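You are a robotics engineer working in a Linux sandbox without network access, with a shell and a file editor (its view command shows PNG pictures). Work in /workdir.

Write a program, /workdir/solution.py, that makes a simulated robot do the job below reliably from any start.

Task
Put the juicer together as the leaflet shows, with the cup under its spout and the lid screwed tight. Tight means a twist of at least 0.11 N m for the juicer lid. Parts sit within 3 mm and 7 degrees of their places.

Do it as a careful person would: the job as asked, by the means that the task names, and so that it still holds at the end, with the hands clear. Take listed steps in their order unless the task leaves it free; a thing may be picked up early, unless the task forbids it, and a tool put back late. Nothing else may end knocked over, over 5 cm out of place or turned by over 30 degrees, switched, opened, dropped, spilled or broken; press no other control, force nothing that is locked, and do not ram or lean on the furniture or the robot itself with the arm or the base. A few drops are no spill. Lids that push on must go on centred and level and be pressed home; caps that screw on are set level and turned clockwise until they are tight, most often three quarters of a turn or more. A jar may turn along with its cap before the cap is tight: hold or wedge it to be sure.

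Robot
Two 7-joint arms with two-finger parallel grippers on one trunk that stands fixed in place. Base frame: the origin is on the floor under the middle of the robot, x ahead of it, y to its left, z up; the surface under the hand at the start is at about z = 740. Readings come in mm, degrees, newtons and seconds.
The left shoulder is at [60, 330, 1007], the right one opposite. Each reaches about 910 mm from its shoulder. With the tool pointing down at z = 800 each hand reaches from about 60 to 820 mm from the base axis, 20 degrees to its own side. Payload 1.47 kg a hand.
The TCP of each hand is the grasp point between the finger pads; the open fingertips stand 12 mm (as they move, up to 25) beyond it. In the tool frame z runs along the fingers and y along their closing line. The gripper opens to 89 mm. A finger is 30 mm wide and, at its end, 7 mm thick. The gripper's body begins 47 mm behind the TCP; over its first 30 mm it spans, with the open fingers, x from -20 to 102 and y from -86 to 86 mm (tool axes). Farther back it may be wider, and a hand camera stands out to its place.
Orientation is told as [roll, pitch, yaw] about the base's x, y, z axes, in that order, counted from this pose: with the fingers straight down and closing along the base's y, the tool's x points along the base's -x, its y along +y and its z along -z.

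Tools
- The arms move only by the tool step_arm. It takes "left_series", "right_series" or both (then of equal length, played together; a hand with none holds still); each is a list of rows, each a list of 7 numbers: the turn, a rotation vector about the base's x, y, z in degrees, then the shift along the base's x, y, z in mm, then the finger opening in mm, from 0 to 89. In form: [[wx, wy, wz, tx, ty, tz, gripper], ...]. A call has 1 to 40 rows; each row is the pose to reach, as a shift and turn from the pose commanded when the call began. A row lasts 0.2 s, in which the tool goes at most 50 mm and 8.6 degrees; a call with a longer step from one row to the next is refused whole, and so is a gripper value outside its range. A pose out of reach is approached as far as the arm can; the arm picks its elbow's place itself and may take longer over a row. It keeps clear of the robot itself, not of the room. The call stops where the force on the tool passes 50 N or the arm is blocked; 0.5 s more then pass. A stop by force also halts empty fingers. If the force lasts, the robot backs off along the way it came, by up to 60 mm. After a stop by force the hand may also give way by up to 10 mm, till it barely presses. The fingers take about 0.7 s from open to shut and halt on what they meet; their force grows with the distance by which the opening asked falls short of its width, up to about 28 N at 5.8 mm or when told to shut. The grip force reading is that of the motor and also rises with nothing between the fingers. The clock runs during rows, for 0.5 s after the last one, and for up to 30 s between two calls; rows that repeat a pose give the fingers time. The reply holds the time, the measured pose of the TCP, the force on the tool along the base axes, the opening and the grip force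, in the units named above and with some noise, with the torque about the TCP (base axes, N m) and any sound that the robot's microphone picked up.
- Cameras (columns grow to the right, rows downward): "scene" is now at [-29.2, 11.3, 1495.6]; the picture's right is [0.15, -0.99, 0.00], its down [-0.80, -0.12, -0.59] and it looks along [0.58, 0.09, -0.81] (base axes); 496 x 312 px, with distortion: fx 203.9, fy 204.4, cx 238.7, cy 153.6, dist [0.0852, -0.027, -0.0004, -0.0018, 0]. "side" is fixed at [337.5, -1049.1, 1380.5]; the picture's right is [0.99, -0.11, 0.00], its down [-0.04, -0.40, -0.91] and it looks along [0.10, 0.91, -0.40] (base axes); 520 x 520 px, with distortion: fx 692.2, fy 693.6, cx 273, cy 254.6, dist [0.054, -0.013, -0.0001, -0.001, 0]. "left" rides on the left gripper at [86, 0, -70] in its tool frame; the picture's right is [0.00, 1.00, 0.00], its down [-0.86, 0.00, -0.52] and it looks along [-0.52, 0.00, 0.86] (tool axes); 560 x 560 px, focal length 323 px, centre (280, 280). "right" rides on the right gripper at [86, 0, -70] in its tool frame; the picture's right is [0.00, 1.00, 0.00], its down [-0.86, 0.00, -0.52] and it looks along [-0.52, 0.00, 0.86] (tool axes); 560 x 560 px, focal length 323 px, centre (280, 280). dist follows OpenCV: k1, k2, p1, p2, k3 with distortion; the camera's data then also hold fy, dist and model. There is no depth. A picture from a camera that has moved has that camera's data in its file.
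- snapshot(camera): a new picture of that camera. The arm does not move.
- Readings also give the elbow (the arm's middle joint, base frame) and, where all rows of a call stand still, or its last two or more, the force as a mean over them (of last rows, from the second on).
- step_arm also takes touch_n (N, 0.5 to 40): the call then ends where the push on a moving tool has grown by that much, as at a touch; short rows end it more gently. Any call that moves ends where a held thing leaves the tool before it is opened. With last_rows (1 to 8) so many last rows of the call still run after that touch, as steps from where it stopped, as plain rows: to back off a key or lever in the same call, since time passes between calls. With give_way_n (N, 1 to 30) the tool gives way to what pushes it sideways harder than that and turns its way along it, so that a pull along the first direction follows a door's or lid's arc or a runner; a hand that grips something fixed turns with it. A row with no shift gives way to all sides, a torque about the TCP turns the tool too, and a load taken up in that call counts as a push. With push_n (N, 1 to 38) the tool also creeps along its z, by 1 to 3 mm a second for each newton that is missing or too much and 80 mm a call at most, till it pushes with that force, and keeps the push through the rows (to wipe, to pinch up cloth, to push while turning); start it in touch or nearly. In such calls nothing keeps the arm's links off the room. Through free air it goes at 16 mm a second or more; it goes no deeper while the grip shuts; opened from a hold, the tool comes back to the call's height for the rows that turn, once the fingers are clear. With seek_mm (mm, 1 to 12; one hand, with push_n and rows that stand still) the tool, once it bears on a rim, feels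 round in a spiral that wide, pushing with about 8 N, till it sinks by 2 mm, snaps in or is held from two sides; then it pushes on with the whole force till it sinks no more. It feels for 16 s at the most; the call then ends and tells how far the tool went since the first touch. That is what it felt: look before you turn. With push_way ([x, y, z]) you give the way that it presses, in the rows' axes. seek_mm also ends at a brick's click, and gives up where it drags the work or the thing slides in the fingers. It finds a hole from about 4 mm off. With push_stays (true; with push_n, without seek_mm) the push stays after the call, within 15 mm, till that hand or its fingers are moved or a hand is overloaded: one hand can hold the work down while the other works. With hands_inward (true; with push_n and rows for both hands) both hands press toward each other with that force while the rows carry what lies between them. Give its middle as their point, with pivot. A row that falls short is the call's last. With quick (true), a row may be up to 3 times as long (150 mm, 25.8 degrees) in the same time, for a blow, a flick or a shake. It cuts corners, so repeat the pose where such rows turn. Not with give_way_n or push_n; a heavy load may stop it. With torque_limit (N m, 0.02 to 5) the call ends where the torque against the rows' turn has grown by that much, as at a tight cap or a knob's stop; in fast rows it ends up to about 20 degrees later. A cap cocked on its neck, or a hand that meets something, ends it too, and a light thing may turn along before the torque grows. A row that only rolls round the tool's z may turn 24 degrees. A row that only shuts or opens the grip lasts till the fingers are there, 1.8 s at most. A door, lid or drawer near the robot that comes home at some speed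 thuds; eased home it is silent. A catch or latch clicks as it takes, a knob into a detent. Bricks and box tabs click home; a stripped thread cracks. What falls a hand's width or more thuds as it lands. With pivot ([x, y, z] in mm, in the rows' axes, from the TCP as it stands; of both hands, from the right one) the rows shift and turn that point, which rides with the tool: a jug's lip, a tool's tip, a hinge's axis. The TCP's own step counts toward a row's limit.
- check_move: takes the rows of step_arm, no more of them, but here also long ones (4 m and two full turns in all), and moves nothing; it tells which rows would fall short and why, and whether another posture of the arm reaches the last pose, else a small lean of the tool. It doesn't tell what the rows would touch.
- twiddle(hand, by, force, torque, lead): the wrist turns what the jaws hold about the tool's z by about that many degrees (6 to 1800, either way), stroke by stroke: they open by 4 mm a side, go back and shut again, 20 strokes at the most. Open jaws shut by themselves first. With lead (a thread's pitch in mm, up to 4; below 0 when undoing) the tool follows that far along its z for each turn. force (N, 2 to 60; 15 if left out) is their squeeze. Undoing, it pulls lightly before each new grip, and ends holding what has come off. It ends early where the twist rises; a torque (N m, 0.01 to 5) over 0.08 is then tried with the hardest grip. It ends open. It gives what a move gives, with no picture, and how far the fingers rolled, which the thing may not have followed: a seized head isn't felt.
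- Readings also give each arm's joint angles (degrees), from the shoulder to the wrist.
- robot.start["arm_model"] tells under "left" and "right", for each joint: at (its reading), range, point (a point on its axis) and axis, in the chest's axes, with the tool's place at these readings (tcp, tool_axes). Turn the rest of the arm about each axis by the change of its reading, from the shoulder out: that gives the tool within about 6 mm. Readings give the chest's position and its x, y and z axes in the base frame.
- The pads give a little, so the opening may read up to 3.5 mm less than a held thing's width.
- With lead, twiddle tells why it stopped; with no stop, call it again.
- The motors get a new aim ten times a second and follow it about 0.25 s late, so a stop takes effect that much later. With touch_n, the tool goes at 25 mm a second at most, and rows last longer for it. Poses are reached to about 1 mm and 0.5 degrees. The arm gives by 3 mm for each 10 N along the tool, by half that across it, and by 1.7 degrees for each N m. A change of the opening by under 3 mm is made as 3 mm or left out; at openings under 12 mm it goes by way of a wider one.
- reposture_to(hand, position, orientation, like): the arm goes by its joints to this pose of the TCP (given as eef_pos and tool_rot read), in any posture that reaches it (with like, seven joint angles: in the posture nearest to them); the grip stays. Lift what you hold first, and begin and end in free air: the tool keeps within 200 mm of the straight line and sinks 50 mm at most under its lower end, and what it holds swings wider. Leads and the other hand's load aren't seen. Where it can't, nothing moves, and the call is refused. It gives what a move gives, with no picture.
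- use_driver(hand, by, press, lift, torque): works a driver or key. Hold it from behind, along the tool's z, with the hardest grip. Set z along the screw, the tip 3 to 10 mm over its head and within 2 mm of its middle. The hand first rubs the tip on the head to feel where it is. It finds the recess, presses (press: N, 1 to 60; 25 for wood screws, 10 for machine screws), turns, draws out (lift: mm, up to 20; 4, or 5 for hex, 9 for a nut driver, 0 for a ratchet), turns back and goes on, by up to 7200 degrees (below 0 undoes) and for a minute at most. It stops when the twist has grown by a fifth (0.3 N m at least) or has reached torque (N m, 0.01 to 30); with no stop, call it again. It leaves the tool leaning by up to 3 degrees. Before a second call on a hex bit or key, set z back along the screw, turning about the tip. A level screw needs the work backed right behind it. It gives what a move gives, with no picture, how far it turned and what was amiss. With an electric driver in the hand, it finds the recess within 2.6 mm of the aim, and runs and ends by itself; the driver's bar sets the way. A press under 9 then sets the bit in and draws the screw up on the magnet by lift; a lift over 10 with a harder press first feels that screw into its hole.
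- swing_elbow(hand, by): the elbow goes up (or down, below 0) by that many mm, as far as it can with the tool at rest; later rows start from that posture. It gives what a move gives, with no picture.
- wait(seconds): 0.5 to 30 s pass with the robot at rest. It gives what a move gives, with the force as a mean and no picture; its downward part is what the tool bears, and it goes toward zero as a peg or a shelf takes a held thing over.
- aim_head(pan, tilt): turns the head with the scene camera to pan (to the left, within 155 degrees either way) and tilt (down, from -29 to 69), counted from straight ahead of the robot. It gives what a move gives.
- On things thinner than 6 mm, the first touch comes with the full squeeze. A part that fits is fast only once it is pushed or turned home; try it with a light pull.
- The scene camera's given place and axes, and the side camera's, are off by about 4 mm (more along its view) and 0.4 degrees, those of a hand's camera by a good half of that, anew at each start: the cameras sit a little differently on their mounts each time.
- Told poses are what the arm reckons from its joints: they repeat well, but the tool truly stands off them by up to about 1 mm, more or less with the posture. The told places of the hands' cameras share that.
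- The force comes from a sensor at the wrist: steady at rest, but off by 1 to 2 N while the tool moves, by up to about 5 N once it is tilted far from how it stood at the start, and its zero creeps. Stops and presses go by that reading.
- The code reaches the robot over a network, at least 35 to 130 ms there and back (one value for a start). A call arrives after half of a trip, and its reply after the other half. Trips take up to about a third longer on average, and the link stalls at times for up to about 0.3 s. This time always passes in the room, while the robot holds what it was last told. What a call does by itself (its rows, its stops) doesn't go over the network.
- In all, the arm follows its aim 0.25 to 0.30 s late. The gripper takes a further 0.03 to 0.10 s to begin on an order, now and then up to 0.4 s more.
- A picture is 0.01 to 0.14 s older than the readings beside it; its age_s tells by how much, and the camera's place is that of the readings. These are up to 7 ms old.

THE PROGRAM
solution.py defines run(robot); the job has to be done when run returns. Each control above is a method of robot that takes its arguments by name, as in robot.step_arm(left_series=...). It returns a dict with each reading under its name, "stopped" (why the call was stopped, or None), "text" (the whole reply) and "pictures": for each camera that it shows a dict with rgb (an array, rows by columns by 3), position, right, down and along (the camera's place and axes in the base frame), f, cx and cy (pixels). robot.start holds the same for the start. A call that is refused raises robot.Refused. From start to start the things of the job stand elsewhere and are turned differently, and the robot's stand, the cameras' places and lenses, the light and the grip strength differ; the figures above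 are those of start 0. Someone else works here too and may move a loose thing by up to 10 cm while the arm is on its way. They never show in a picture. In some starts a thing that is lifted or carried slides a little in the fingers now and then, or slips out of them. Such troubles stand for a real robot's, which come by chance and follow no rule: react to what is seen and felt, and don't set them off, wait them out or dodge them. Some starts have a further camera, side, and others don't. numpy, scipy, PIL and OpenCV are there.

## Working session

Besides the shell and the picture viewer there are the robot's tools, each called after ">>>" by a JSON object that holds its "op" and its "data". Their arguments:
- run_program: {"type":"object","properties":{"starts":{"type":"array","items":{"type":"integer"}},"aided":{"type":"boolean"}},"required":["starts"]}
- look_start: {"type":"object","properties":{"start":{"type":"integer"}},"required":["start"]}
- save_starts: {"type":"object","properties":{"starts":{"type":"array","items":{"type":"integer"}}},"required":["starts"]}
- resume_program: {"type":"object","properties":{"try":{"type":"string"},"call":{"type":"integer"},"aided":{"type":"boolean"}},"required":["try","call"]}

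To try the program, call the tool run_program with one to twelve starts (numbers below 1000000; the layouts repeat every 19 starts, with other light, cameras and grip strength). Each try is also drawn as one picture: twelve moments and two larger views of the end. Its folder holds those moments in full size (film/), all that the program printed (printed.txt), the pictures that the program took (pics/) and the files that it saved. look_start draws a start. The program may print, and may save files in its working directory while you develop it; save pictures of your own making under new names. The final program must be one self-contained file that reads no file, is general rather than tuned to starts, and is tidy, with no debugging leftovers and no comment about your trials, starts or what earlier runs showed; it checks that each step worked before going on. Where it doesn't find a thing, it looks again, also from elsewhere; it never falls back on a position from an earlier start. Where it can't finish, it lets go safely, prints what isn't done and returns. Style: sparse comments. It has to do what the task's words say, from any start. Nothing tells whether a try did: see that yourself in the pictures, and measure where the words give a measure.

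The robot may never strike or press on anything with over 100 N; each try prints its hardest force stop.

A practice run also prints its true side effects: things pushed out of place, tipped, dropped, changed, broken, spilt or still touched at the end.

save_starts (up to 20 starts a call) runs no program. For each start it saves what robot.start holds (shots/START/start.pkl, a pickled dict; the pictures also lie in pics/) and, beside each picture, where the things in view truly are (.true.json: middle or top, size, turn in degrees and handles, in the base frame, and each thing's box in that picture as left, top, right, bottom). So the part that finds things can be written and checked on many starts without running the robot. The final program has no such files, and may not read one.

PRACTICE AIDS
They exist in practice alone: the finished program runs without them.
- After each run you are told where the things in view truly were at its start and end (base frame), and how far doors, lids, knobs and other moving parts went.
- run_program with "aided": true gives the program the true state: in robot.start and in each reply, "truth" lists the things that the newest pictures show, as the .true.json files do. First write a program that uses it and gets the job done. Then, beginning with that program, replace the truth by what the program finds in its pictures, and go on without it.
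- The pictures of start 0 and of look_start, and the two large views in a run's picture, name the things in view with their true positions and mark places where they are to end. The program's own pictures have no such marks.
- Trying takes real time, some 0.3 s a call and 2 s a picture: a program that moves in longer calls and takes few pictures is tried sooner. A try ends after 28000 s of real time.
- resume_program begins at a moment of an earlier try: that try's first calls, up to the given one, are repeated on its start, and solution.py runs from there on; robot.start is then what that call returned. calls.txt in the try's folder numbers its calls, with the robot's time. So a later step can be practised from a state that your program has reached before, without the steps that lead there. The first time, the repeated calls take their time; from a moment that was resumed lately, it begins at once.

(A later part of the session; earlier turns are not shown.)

```bash
cd /workdir && ls && cat build.sh && cat src/10_head.py src/20_shapes.py src/25_parts.py
```

```text
build.sh
dev
pics
runs
shots
solution.py
src
start0
#!/bin/sh
cd /workdir
python - "$1" <<'P'
import glob,sys
s='\n\n'.join(open(f).read().rstrip('\n')+'\n' for f in sorted(glob.glob('src/*.py')))
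if sys.argv[1]=='dev': s+=open('dev/hooks.py').read()
open('solution.py','w').write(s); compile(s,'s','exec'); print(len(s.split('\n')),'lines')
P
"""Assembles the slow juicer in the leaflet's order: cup, bowl, cage, sieve, auger, lid, pusher.

Lengths are in mm, angles in degrees, poses are 4 x 4 matrices in the base frame.
"""
from dataclasses import dataclass
from itertools import chain

import cv2
import numpy as np
from scipy.spatial.transform import Rotation

TABLE = 740.0
HANDS = ("left", "right")
ORIGIN = np.zeros(3)
UP = np.array([0.0, 0.0, 1.0])
TOOL_DOWN = np.diag([-1.0, 1.0, -1.0])


class Trouble(Exception):
    """A step that did not work."""


# ---------------------------------------------------------------- poses

def frame(position=ORIGIN, axes=np.eye(3)):
    pose = np.eye(4)
    pose[:3, :3], pose[:3, 3] = axes, position
    return pose


def turn(vector):
    return Rotation.from_rotvec(vector, degrees=True).as_matrix()


def turn_between(start, end):
    return Rotation.from_matrix(end[:3, :3] @ start[:3, :3].T).as_rotvec(degrees=True)


def upright(position, yaw=0.0):
    return frame(position, turn(yaw * UP))


def turned(pose, yaw):
    return pose @ upright(ORIGIN, yaw)


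def shifted(pose, by):
    return frame(pose[:3, 3] + by, pose[:3, :3])


def at_height(pose, z):
    return shifted(pose, (z - pose[2, 3]) * UP)


def apply(pose, points):
    return np.asarray(points, float) @ pose[:3, :3].T + pose[:3, 3]


def heading(angle):
    return np.array([np.cos(np.radians(angle)), np.sin(np.radians(angle)), 0.0])


def bearing(vector):
    return np.degrees(np.arctan2(vector[1], vector[0]))


def wrap(angle):
    return (angle + 180.0) % 360.0 - 180.0


def lean(pose):
    return np.degrees(np.arccos(np.clip(pose[2, 2], -1, 1)))


def apart(a, b):
    return np.linalg.norm(a[:2, 3] - b[:2, 3])


def grid(*axes):
    return np.stack(np.meshgrid(*axes, indexing="ij"), -1).reshape(-1, len(axes)).astype(float)


def span(half, step):
    n = int(round(half / step))
    return np.arange(-n, n + 1) * step


# ---------------------------------------------------------------- shapes
# A shape gives the edges that show from an eye in its own frame, as points and their tangents.

def mirrored(segments):
    segments = np.reshape(segments, (-1, 2, 3))
    return np.vstack([segments, segments * [1, -1, 1]])


def circle(radius, z, count=None):
    angles = np.linspace(0, 2 * np.pi, count or int(16 + 1.2 * radius), endpoint=False)
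    cos, sin, zero = np.cos(angles), np.sin(angles), 0 * angles
    return np.stack([radius * cos, radius * sin, zero + z], 1), np.stack([-sin, cos, zero], 1)


def line(start, end, spacing):
    length = np.linalg.norm(end - start)
    count = max(2, int(length / spacing))
    return np.linspace(start, end, 2 * count + 1)[1::2], np.tile((end - start) / length, (count, 1))


def joined(pieces):
    return tuple(np.vstack(column) for column in zip(*pieces))


class Wires:
    """Straight edges."""

    def __init__(self, segments, spacing):
        self.points, self.tangents = joined(line(start, end, spacing) for start, end in segments)

    def edges(self, eye):
        return self.points, self.tangents

    def covers(self, points, eye):
        return np.zeros(len(points), bool)


class Slab(Wires):
    """A convex plate, given by one half of its outline."""

    def __init__(self, corners, bottom, top, spacing):
        super().__init__(mirrored([[*a, 0, *b, 0] for a, b in zip(corners, corners[1:])]), spacing)
        self.bottom, self.top = bottom, top
        self.outward = np.cross(self.tangents, UP)
        self.outward *= np.sign(((self.points - self.points.mean(0)) * self.outward).sum(1, keepdims=True))

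    def edges(self, eye):
        facing = ((eye - self.points) * self.outward).sum(1, keepdims=True) > 0
        return self.points + np.where(facing, self.bottom, self.top) * UP, self.tangents


class Turned:
    """A body of revolution: its outer profile and its rings as (radius, height) pairs."""

    def __init__(self, profile, rings, sides=(), opaque=True):
        self.profile, self.opaque = np.array(profile, float), opaque
        self.radius, self.height = self.profile.max(0)
        self.sides = [self.profile[i:i + 2] for i in sides]
        self.rings = [circle(*ring) for ring in rings]
        self.cloud = np.vstack([circle(r, z, 24)[0] for r, z in self.profile])

    def covers(self, points, eye):
        """Whether the body stands between each of the points and the eye."""
        heights = np.linspace(np.maximum(points[:, 2] + 1.5, 0), self.height, 30, axis=1)
        way = (heights - points[:, 2:]) / np.maximum(eye[2] - points[:, 2:], 1.0)
        ray = points[:, None] + way[..., None] * (eye - points)[:, None]
        limit = np.interp(heights, self.profile[:, 1], self.profile[:, 0]) - 0.1
        return (np.hypot(ray[..., 0], ray[..., 1]) < limit).any(1) & (points[:, 2] < self.height - 1.5)

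    def edges(self, eye):
        pieces = list(self.rings)
        for (r0, z0), (r1, z1) in self.sides:
            cos = (r0 + (r1 - r0) * (eye[2] - z0) / (z1 - z0)) / max(np.hypot(*eye[:2]), 1.0)
            for side in (-1, 1) if abs(cos) < 0.9 else ():
                out = heading(bearing(eye) + side * np.degrees(np.arccos(cos)))
                pieces.append(line(r0 * out + z0 * UP, r1 * out + z1 * UP, 6))
        points, tangents = joined(pieces)
        shown = ~self.covers(points, eye) if self.opaque else slice(None)
        return points[shown], tangents[shown]


class Group:
    """Shapes that hide one another, each with its offset; screens only hide."""

    def __init__(self, members, screens=()):
        self.members, self.screens = list(members), list(screens)

    def covers(self, points, eye, apart_from=None):
        covered = np.zeros(len(points), bool)
        for shape, offset in self.members + self.screens:
            if shape is not apart_from:
                covered |= shape.covers(points - offset, eye - offset)
        return covered

    def edges(self, eye):
        pieces = []
        for shape, offset in self.members:
            points, tangents = shape.edges(eye - offset)
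            shown = ~self.covers(points + offset, eye, apart_from=shape)
            pieces.append((points[shown] + offset, tangents[shown]))
        return joined(pieces)


class Above:
    """The edges of a shape from some height up."""

    def __init__(self, shape, height):
        self.shape, self.height = shape, height

    def edges(self, eye):
        points, tangents = self.shape.edges(eye)
        shown = points[:, 2] >= self.height
        return points[shown], tangents[shown]
# ---------------------------------------------------------------- the juicer's parts

@dataclass(frozen=True)
class Grip:
    tips: float                 # height of the holding fingertips over the part's foot
    ready: float                # openings: on the way in, as asked to hold, as read when holding
    hold: float
    width: float
    offset: float = 0.0         # of the TCP from the part's axis, along the closing line
    tilts: tuple = (0,)

    @property
    def inside(self):
        return self.hold > self.ready


@dataclass(frozen=True, eq=False)
class Part:
    name: str
    body: Turned
    marks: tuple                # the rings that show best from above
    patch: tuple                # inner radius, outer radius and height of an evenly coloured area
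    colour: tuple               # of that area against the table: brightness, red to green, green to blue
    seat: tuple = (0, 0, 0)     # its foot's place in the motor's frame
    sunk: float = 0.0           # how much of it is hidden there
    grip: Grip = None
    key: Slab = None            # what shows which way it is turned

    @property
    def shape(self):
        return Group([(self.body, ORIGIN), (self.key, ORIGIN)]) if self.key else self.body


MOTOR = Part(
    "motor",
    Turned([(64, 12), (64, 40), (62.5, 75), (60, 100), (57.2, 111.5), (55.4, 120), (54.9, 131.5)],
           [(54.9, 131.5), (49.1, 131.5), (55.5, 120), (57.3, 111.5), (64.2, 12.5)], sides=(0, 1, 2)),
    marks=((54.9, 131.5), (49.1, 131.5)), patch=(50, 54, 131), colour=(0.4, 0.98, 0.93),
    key=Slab([(-67.5, 0), (-67.5, 43), (-64.5, 55), (-55, 64.5), (-43, 67.3), (70, 67.3), (132, 45.8),
              (145, 37), (149.5, 24), (149.5, 0)], 1, 11.5, spacing=5))
CUP = Part(
    "cup",
    Turned([(28.3, 0), (28.5, 84.3)], [(28.6, 84.1), (26.3, 84.1), (28.4, 0)], sides=(0,)),
    marks=((27.5, 84),), patch=(0, 24, 85), colour=(0.36, 0.83, 2.2), seat=(110, 0, 12),
    grip=Grip(tips=63, ready=85, hold=0, width=56, tilts=(0, -15, 15)))
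BOWL = Part(
    "bowl",
    Turned([(47.8, 0), (56, 64), (56, 84)], [(56, 83.8), (52.8, 83.8), (45.2, 4.5), (47.8, 0.3)], opaque=False),
    marks=((55.5, 84), (45.5, 4)), patch=(10, 50, 84), colour=(0.82, 0.96, 0.98), seat=(0, 0, 120),
    grip=Grip(tips=66.5, ready=30, hold=0, width=4.8, offset=54.5),
    key=Slab([(54, 7.7), (102.8, 7.7), (102.8, 0)], 5.5, 17, spacing=2))
CAGE = Part(
    "cage",
    Turned([(42, 0), (49.3, 47), (49.3, 56)], [(49.3, 56), (45.3, 56), (45, 47.2), (39.7, 8.8), (39.7, 0.9)],
           opaque=False),
    marks=((49.3, 56), (45.3, 56)), patch=(46, 48.5, 56), colour=(0.95, 1.65, 1.75), seat=(0, 0, 125),
    sunk=40, grip=Grip(tips=49.7, ready=58, hold=80, width=80))
SIEVE = Part(
    "sieve",
    Turned([(27.6, 0), (43.5, 59.9), (51.7, 60), (51.9, 67)], [(52, 66.6), (41.9, 66.7), (51.7, 60), (27.7, 0.9)],
           sides=(0,)),
    marks=((52, 66.6), (41.9, 66.7)), patch=(43, 51, 67), colour=(0.33, 1.0, 0.92), seat=(0, 0, 125),
    sunk=62, grip=Grip(tips=61.2, ready=50, hold=72, width=72))
AUGER = Part(
    "auger",
    Turned([(22, 0), (27.5, 12), (27.5, 27), (7.3, 59.8), (7.2, 76)], [(7.2, 76), (7.3, 59.8), (28, 25)],
           sides=(3,)),
    marks=((28, 25), (7.2, 76)), patch=(0, 20, 35), colour=(0.47, 1.38, 1.4), seat=(0, 0, 129),
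    grip=Grip(tips=62.5, ready=45, hold=0, width=16))
LID = Part(
    "lid",
    Turned([(60.3, 0), (60.5, 12), (24.3, 14), (24.3, 86.6)],
           [(60.3, 0.1), (60.6, 11.5), (24.3, 86.4), (21.9, 86.6), (24.4, 14.2)], sides=(2,)),
    marks=((60.5, 6), (23.5, 86.5)), patch=(28, 58, 12), colour=(0.4, 1.0, 0.93), seat=(0, 0, 194),
    grip=Grip(tips=55.3, ready=80, hold=0, width=48.8))
PUSHER = Part(
    "pusher",
    Turned([(20.1, 0), (20.1, 65.3), (26.1, 65.4), (26.1, 70.5), (10.9, 73), (10.9, 91)],
           [(20.2, 1), (26.2, 65.4), (26.1, 70.1), (11, 73), (11, 90.3)], sides=(0, 4)),
    marks=((26.1, 68), (11, 90)), patch=(0, 24, 70), colour=(1.4, 1.03, 0.99), seat=(0, 0, 215),
    sunk=62, grip=Grip(tips=75.5, ready=50, hold=0, width=22, tilts=(0, -10, 10, -20, 20)))
STEPS = (CUP, BOWL, CAGE, SIEVE, AUGER, LID, PUSHER)
THINGS = (MOTOR, *STEPS)

OPEN_FINGERS = Wires(mirrored([
    [15.7, -52.4, -30.9, 15.6, -52.4, -10.2], [16.7, -50.7, -7.5, 16.7, -50.7, 6.1],
    [16.9, -50.1, 8.1, 16.9, -45.5, 8.2], [11.0, -44.0, 9.8, -11.1, -43.9, 9.4],
    [-14.2, -44.3, 5.5, -14.5, -44.4, -26.3], [18.0, -54.2, -31.4, 17.6, -51.3, -30.4],
    [19.6, -56.6, -38.4, 19.3, -55.6, -34.9]]), spacing=1.2)
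CAMERA_MOUNT = frame((85.66, 0, -70.43), turn((0, -31.14, 0)) @ turn((0, 0, 90)))
```

```bash
cd /workdir && cat src/30_vision.py src/40_arm.py
```

```text
# ---------------------------------------------------------------- fitting shapes to pictures

def sample(image, uv):
    flat = uv.reshape(-1, 2).astype(np.float32)
    count = len(flat)
    flat = np.resize(flat, (count // 1024 + 1, 1024, 2))
    values = cv2.remap(image, flat, None, cv2.INTER_LINEAR)
    return values.reshape(-1, *image.shape[2:])[:count].reshape(uv.shape[:-1] + image.shape[2:])


def gradients(image):
    return cv2.Sobel(image, cv2.CV_32F, 1, 0, scale=0.125), cv2.Sobel(image, cv2.CV_32F, 0, 1, scale=0.125)


@dataclass
class Fit:
    pose: np.ndarray
    support: float              # the share of the edge points in view that lie on an edge
    count: int                  # edge points in view


class View:
    """A hand camera's picture with its pose and the pixels that the hand leaves free."""

    def __init__(self, picture, camera):
        self.camera = camera
        self.focal = picture["f"]
        self.centre = np.array([picture["cx"], picture["cy"]])
        self.rgb = np.asarray(picture["rgb"], np.float32)
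        self.tone = cv2.GaussianBlur(np.sqrt(self.rgb + 4), (0, 0), 0.9)
        self.gx, self.gy = gradients(self.tone)
        self.faint = 3 * max(float(np.percentile(np.sqrt((self.gx ** 2 + self.gy ** 2).sum(2)), 30)), 0.015)
        self.free = np.zeros(self.rgb.shape[:2], np.float32)
        self.free[4:-4, 4:-4] = 1

    def project(self, points):
        q = (points - self.camera[:3, 3]) @ self.camera[:3, :3]
        return self.centre + self.focal * q[..., :2] / np.maximum(q[..., 2:], 1.0)

    def hide(self, points):
        hull = cv2.convexHull(np.clip(self.project(points), -3000, 3000).astype(np.int32))
        cv2.fillConvexPoly(self.free, hull, 0)

    def outline(self, shape, pose):
        """The shape's edges that this camera can see: points, and their normals in the picture."""
        points, tangents = shape.edges(apply(np.linalg.inv(pose), self.camera[:3, 3]))
        points = apply(pose, points)
        along = self.project(points + 0.2 * tangents @ pose[:3, :3].T) - self.project(points)
        along /= np.linalg.norm(along, axis=1, keepdims=True) + 1e-9
        return points, along[:, ::-1] * [1, -1]

    def slope(self, uv, normal):
        return sample(self.gx, uv) * normal[..., :1] + sample(self.gy, uv) * normal[..., 1:]

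    def agreement(self, uv, normal):
        """Near 1 where an edge runs across the normal, about 0 on plain ground and in clutter."""
        gx, gy = sample(self.gx, uv), sample(self.gy, uv)
        total = (gx ** 2 + gy ** 2).sum(-1)
        across = ((gx * normal[..., :1] + gy * normal[..., 1:]) ** 2).sum(-1)
        return (2 * across - total) / (total + self.faint ** 2)

    def nearest_edges(self, uv, normal, reach):
        """For each point, the offset along its normal to the likeliest edge, and a weight."""
        steps = span(reach + 1, 0.5)
        across = uv[:, None] + steps[:, None] * normal[:, None]
        along = (normal[:, ::-1] * [1, -1])[:, None]
        size = np.linalg.norm(sum(self.slope(across + k * along, normal[:, None]) for k in (-2, 0, 2)) / 3, axis=2)
        before, here, after = size[:, :-2], size[:, 1:-1], size[:, 2:]
        clear = here ** 2 / (here ** 2 + self.faint ** 2)
        merit = ((here > before) & (here >= after)) * clear * here ** 0.3 * np.exp(-2 * (steps[1:-1] / reach) ** 2)
        pick = np.arange(len(uv)), merit.argmax(1)
        bend = np.minimum(before[pick] - 2 * here[pick] + after[pick], -1e-9)
        offset = steps[1:-1][pick[1]] + np.clip(0.25 * (before[pick] - after[pick]) / bend, -0.25, 0.25)
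        return offset, clear[pick] * (merit[pick] > 0) * (sample(self.free, uv) > 0.99)

    def best_of(self, shape, poses, shifts):
        """The pose and shift at which the shape's edges meet the picture's edges best."""
        scores = []
        for pose in poses:
            points, normal = self.outline(shape, pose)
            stride = max(1, len(points) // 130)
            uv = self.project(points[::stride] + shifts[:, None])
            free = sample(self.free, uv)
            scores.append((self.agreement(uv, normal[::stride]) * free).sum(1) / (free.sum(1) + 20))
        i, j = np.unravel_index(np.argmax(scores), (len(poses), len(shifts)))
        return shifted(poses[i], shifts[j])

    def refine(self, shape, pose, spread, prior=None, pivot=(0, 0, 0), reaches=(4, 3, 2, 2, 1.5, 1.5)):
        """Fits the pose to the edges; spread is the room for the pivot's three shifts and three turns."""
        prior = pose if prior is None else prior
        stiffness = np.diag(1 / np.maximum(spread, 1e-4) ** 2)
        for reach in reaches:
            centre = apply(pose, pivot)
            points, normal = self.outline(shape, pose)
            uv = self.project(points)
            offsets, weights = self.nearest_edges(uv, normal, reach)
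            pull = np.stack([((self.project(points + 0.1 * e) - uv) * normal).sum(1) / 0.1 for e in np.eye(3)], 1)
            rows = np.hstack([pull, np.radians(np.cross(points - centre, pull))])
            drift = np.concatenate([centre - apply(prior, pivot), turn_between(prior, pose)])
            step = np.zeros(6)
            for _ in range(3):
                w = weights / (1 + ((offsets - rows @ step) / (0.3 * reach)) ** 2)
                step = np.linalg.solve(rows.T * w @ rows + stiffness, rows.T @ (w * offsets) - stiffness @ drift)
            pose = frame(centre + step[:3], turn(step[3:])) @ frame(-centre) @ pose
        count = int((sample(self.free, uv) > 0.99).sum())
        return Fit(pose, float(weights[np.abs(offsets - rows @ step) < 1.0].sum() / max(count, 1)), count)


def camera_mount(picture):
    """The hand camera's pose in the tool frame, from where the open fingers show in its picture."""
    view = View(picture, CAMERA_MOUNT)
    shifts = grid(span(5, 0.5), span(5, 0.5), span(11, 1)) @ CAMERA_MOUNT[:3, :3].T
    fit = view.refine(OPEN_FINGERS, view.best_of(OPEN_FINGERS, [np.eye(4)], shifts), [2, 2, 2, 0.2, 0.2, 0.2],
                      prior=np.eye(4), pivot=CAMERA_MOUNT[:3, 3])
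    return Fit(np.linalg.inv(fit.pose) @ CAMERA_MOUNT, fit.support, fit.count)


# ---------------------------------------------------------------- finding things

CELL = 2.0


def likeness(view, rgb, colour):
    rgb = (rgb + 2) / (np.median(view.rgb[::4, ::4][view.free[::4, ::4] > 0], axis=0) + 2)
    seen = np.stack([rgb.mean(-1), rgb[..., 0] / rgb[..., 1], rgb[..., 1] / rgb[..., 2]], -1)
    return np.exp(-0.5 * ((np.log(seen / colour) / [0.4, 0.17, 0.25]) ** 2).sum(-1)).astype(np.float32)


def evidence(view, part, places):
    """For a grid of places, how well the part's rings and colour would fit the picture there."""
    def annulus(inner, outer):
        steps = span(outer + 2 * CELL, CELL)
        x, y = np.meshgrid(steps, steps)
        radius = np.hypot(x, y)
        weight = np.exp(-((radius - np.clip(radius, inner, outer)) / CELL) ** 2)
        return weight / weight.sum(), np.arctan2(y, x)

    def gather(field, kernel):
        return cv2.filter2D(field, -1, kernel, borderType=cv2.BORDER_CONSTANT)

    rings = 0
    for radius, z in part.marks:
        uv = view.project(places + z * UP)
        gx, gy = gradients(sample(view.tone, uv))
        scale = sample(view.free, uv) / ((gx ** 2 + gy ** 2).sum(2) + view.faint ** 2)
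        weight, angle = annulus(radius, radius)
        rings += gather((gx ** 2 - gy ** 2).sum(2) * scale, weight * np.cos(2 * angle))
        rings += gather((2 * gx * gy).sum(2) * scale, weight * np.sin(2 * angle))
    inner, outer, z = part.patch
    uv = view.project(places + z * UP)
    colour = gather(likeness(view, sample(view.rgb, uv), part.colour) * sample(view.free, uv), annulus(inner, outer)[0])
    return np.maximum(rings, 0) / len(part.marks), np.maximum(colour, 0)


def turn_to_key(view, part, pose):
    """Turns the pose about its axis till the part's key fits, and tells how much of the key was seen."""
    key = Group([(part.key, ORIGIN)], screens=[(part.body, ORIGIN)])
    pose = view.best_of(key, [turned(pose, yaw) for yaw in range(0, 360, 2)], ORIGIN[None])
    pose = view.refine(part.shape, pose, [2, 2, 1, 0, 0, 3]).pose
    fit = view.refine(key, pose, [0.3, 0.3, 0.3, 0, 0, 0.3], reaches=(1.5,))
    return pose, min(1.0, fit.support * fit.count / 22) * min(1.0, fit.support / 0.6)


def find(view, part, centre, reach):
    """The likeliest upright pose of the part within reach of the centre, with a merit from 0 to 1."""
    xs, ys = (c + span(r + part.body.radius, CELL) for c, r in zip(centre[:2], reach))
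    places = grid(xs, ys, [centre[2]]).reshape(len(xs), len(ys), 3)
    rings, colour = evidence(view, part, places)
    score = rings * colour
    best = 0.0, None
    for _ in range(3):
        peak = np.unravel_index(score.argmax(), score.shape)
        if score[peak] < 0.04:
            break
        score[np.linalg.norm(places - places[peak], axis=2) < 12] = 0
        pose = view.best_of(part.body, [upright(places[peak])], grid(span(4, 1), span(4, 1), [0]))
        fit = view.refine(part.body, pose, [3, 3, 1, 0, 0, 0])
        merit, pose = fit.support * colour[peak] ** 0.5, fit.pose
        if part.key and merit > max(best[0], 0.2):
            pose, seen = turn_to_key(view, part, pose)
            merit *= 0.5 + 0.5 * seen
        if merit > best[0]:
            best = merit, pose
    return best
# ---------------------------------------------------------------- the arms

SHOULDERS = {"left": np.array([60.0, 330.0, 1007.0]), "right": np.array([60.0, -330.0, 1007.0])}
MIRROR = {"left": 1, "right": -1}
UPPER_ARM, FOREARM = (293.0, 52.5), (342.5, 77.5)      # along the link, and across it
WRIST_BACK, WRIST_ASIDE = 247.0, 76.0
STRETCH = 640.0
OPEN = 89.0


def fingertip(gap):
    """How far the fingertips stand beyond the TCP."""
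    return np.sqrt(55.0 ** 2 - (gap / 2 - 8.9) ** 2) - 30.0


def hand_blocks(gap):
    """Convex blocks, in the tool frame, that enclose what the hand's camera sees of the hand."""
    half, tip = gap / 2, fingertip(gap)
    finger = grid([-16, 18], [half - 1, half + 8.5], [tip - 46, tip])
    knuckle = np.vstack([grid([-17, 22], [half - 2, half + 22], [tip - 41]),
                         grid([-17, 22], [half - 10, half + 48], [-50])])
    body = grid([-40, 32], [-90, 90], [-47])
    return [finger, knuckle, finger * [1, -1, 1], knuckle * [1, -1, 1], body]


def hand_points(gap):
    """Points on the underside of the hand, its camera and the wrist, in the tool frame."""
    half, tip = gap / 2, fingertip(gap)
    side = np.vstack([grid([-15, 0, 15], [half + 8], [tip, tip - 20]),
                      grid([-20, 0, 20], [half + 22], [tip - 44]),
                      grid([-20, 0, 20], [max(half + 42, 56)], [-47])])
    return np.vstack([side, side * [1, -1, 1], grid(span(38, 19), span(44, 22), [-47]),
                      grid([55, 70, 85, 102], span(20, 20), [-54]),
                      *(circle(55, z, 12)[0] for z in (-90, -140, -190))])


def wrist(side, tool):
    """The wrist joint as seen from the shoulder, and the way from it to the tool's axis."""
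    axis = tool[:3, 2]
    flange = tool[:3, 3] - WRIST_BACK * axis - SHOULDERS[side]
    out = heading(bearing(flange))
    out -= (out @ axis) * axis
    out /= np.linalg.norm(out)
    return flange - WRIST_ASIDE * out, out


def headroom(side, tool):
    """How much higher the tool could go; below zero it is out of reach."""
    joint = wrist(side, tool)[0]
    spare = STRETCH ** 2 - joint[0] ** 2 - joint[1] ** 2
    return np.sqrt(spare) - joint[2] if spare > 0 else -STRETCH


def roll(side, tool):
    out = wrist(side, tool)[1]
    return MIRROR[side] * bearing(out @ tool[:3, :2])


def posture(side, tool):
    """The joint angles with the elbow straight above the line from the shoulder to the wrist."""
    joint = wrist(side, tool)[0]
    upper, fore, span_ = np.hypot(*UPPER_ARM), np.hypot(*FOREARM), np.linalg.norm(joint)
    cosines = [(a ** 2 + span_ ** 2 - b ** 2) / (2 * a * span_) for a, b in ((upper, fore), (fore, upper))]
    at_shoulder, at_wrist = np.degrees(np.arccos(np.clip(cosines, -1, 1)))
    slope = bearing((joint[2], np.hypot(*joint[:2])))
    lift, drop = slope - at_shoulder - bearing(UPPER_ARM), slope + at_wrist + bearing(FOREARM)
    pitch = bearing((tool[2, 2], tool[:3, 2] @ heading(bearing(joint)))) % 360
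    return [-MIRROR[side] * bearing(joint), lift, 0.0, drop - lift, 0.0, pitch - drop, roll(side, tool)]


def straight(start, end, step, turn_step=7.5, spin=0.0):
    """Poses from start to end; spin is the part of the turn that is made about the vertical."""
    rest = turn_between(start, upright((0, 0, 0), -spin) @ end)
    shift = (end - start)[:3, 3]
    count = int(max(np.linalg.norm(shift) / step, (abs(spin) + np.linalg.norm(rest)) / turn_step)) + 1
    return [frame(start[:3, 3] + s * shift, turn(s * spin * UP) @ turn(s * rest) @ start[:3, :3])
            for s in np.linspace(0, 1, count + 1)[1:]]


def crossing(side, start, end, height, start_roll, step=30.0):
    """Poses from over start to over end at the height, or as high as the arm gets, within the wrist's range."""
    swing = wrap(bearing(wrist(side, end)[0]) - bearing(wrist(side, start)[0]))
    spin = wrap(bearing(end[:3, 0]) - bearing(start[:3, 0]))
    spin += 360 * round((MIRROR[side] * (roll(side, end) - start_roll) + swing - spin) / 360)
    level = [at_height(start, height)] + straight(at_height(start, height), at_height(end, height), step, spin=spin)
    corners = [shifted(pose, min(headroom(side, pose), 0) * UP) for pose in level]
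    return corners[:1] + [pose for a, b in zip(corners, corners[1:]) for pose in straight(a, b, 1.3 * step, 8)]


class Arm:
    """One arm with its gripper and camera."""

    def __init__(self, robot, side, readings):
        self.robot, self.side, self.readings = robot, side, readings
        self.aim = self.pose
        self.opening = OPEN
        self.mount = CAMERA_MOUNT
        self.load = None
        self.in_hand = np.eye(4)
        self.parked = False

    def read(self, name):
        return self.readings[f"{self.side}_{name}"]

    @property
    def pose(self):
        axes = Rotation.from_euler("xyz", self.read("tool_rot"), degrees=True).as_matrix()
        return frame(self.read("eef_pos"), axes @ TOOL_DOWN)

    def call(self, control, **arguments):
        try:
            reply = getattr(self.robot, control)(**arguments)
        except self.robot.Refused as refusal:
            raise Trouble(f"{control} was refused: {refusal}") from None
        self.readings.update(reply)
        return reply

    def arrived(self, goal):
        """Takes note of where the last call has left the arm's aim."""
        miss, twist = np.linalg.norm((self.pose - goal)[:3, 3]), np.linalg.norm(turn_between(self.pose, goal))
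        self.aim = goal if miss < 1.5 and twist < 1.2 and not self.readings["stopped"] else self.pose
        return miss < 4 and twist < 3 and not self.readings["stopped"]

    def follow(self, poses, **limits):
        """Goes through the poses, and tells whether it got to the last."""
        self.parked = False
        for first in range(0, len(poses), 20):
            batch = poses[first:first + 20]
            rows = [[*turn_between(self.aim, pose), *(pose - self.aim)[:3, 3], self.opening] for pose in batch]
            self.call("step_arm", **{f"{self.side}_series": np.round(rows, 3).tolist()}, **limits)
            if not self.arrived(batch[-1]):
                return False
        return True

    def move(self, goal, step=30.0):
        if not self.follow(straight(self.aim, goal, step)):
            raise Trouble(f"the {self.side} arm did not get through: {self.readings['stopped'] or 'out of reach'}")

    def feel(self, goal, newtons=5, step=5.0):
        """Goes slowly, and tells whether it got there without a touch."""
        return self.follow(straight(self.aim, goal, step), touch_n=newtons)

    def rise(self, by, step=30.0):
        room = min(by, headroom(self.side, self.aim))
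        if room > 1:
            self.move(shifted(self.aim, room * UP), step)

    def press(self, newtons, **options):
        self.call("step_arm", **{f"{self.side}_series": [[0, 0, 0, 0, 0, 0, self.opening]] * 4},
                  push_n=newtons, push_way=[0, 0, -1], **options)
        self.aim = self.pose

    def set_fingers(self, opening):
        self.opening = float(opening)
        self.follow([self.aim] * 2)

    def raise_elbow(self, goal):
        angles = Rotation.from_matrix(goal[:3, :3] @ TOOL_DOWN).as_euler("xyz", degrees=True)
        self.call("reposture_to", hand=self.side, position=goal[:3, 3].tolist(), orientation=angles.tolist(),
                  like=[float(angle) for angle in posture(self.side, goal)])
        if not self.arrived(goal):
            raise Trouble(f"the {self.side} arm did not get into its posture")

    def cross(self, goal, height):
        """Rises to the height and goes over to above the goal."""
        way = crossing(self.side, self.aim, goal, height, self.read("joint angles")[6], 30 if self.load else 36)
        if way[0][2, 3] > self.aim[2, 3] + 1:
            self.move(way[0])
        elif way[0][2, 3] < self.aim[2, 3] - 1:
            way = crossing(self.side, self.aim, goal, self.aim[2, 3], self.read("joint angles")[6])
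        if not self.follow(way[1:]):
            if self.readings["stopped"]:
                raise Trouble(f"the {self.side} arm was stopped: {self.readings['stopped']}")
            self.raise_elbow(way[-1])
        elif abs(self.read("joint angles")[2]) > 20 and not self.load:
            self.raise_elbow(way[-1])

    def view(self, picture):
        view = View(picture, self.pose @ self.mount)
        for block in hand_blocks(self.read("finger_gap")):
            view.hide(apply(self.pose, block))
        return view

    def picture(self):
        self.call("wait", seconds=0.5)
        return self.call("snapshot", camera=self.side)["pictures"][self.side]

    def look(self):
        return self.view(self.picture())
```

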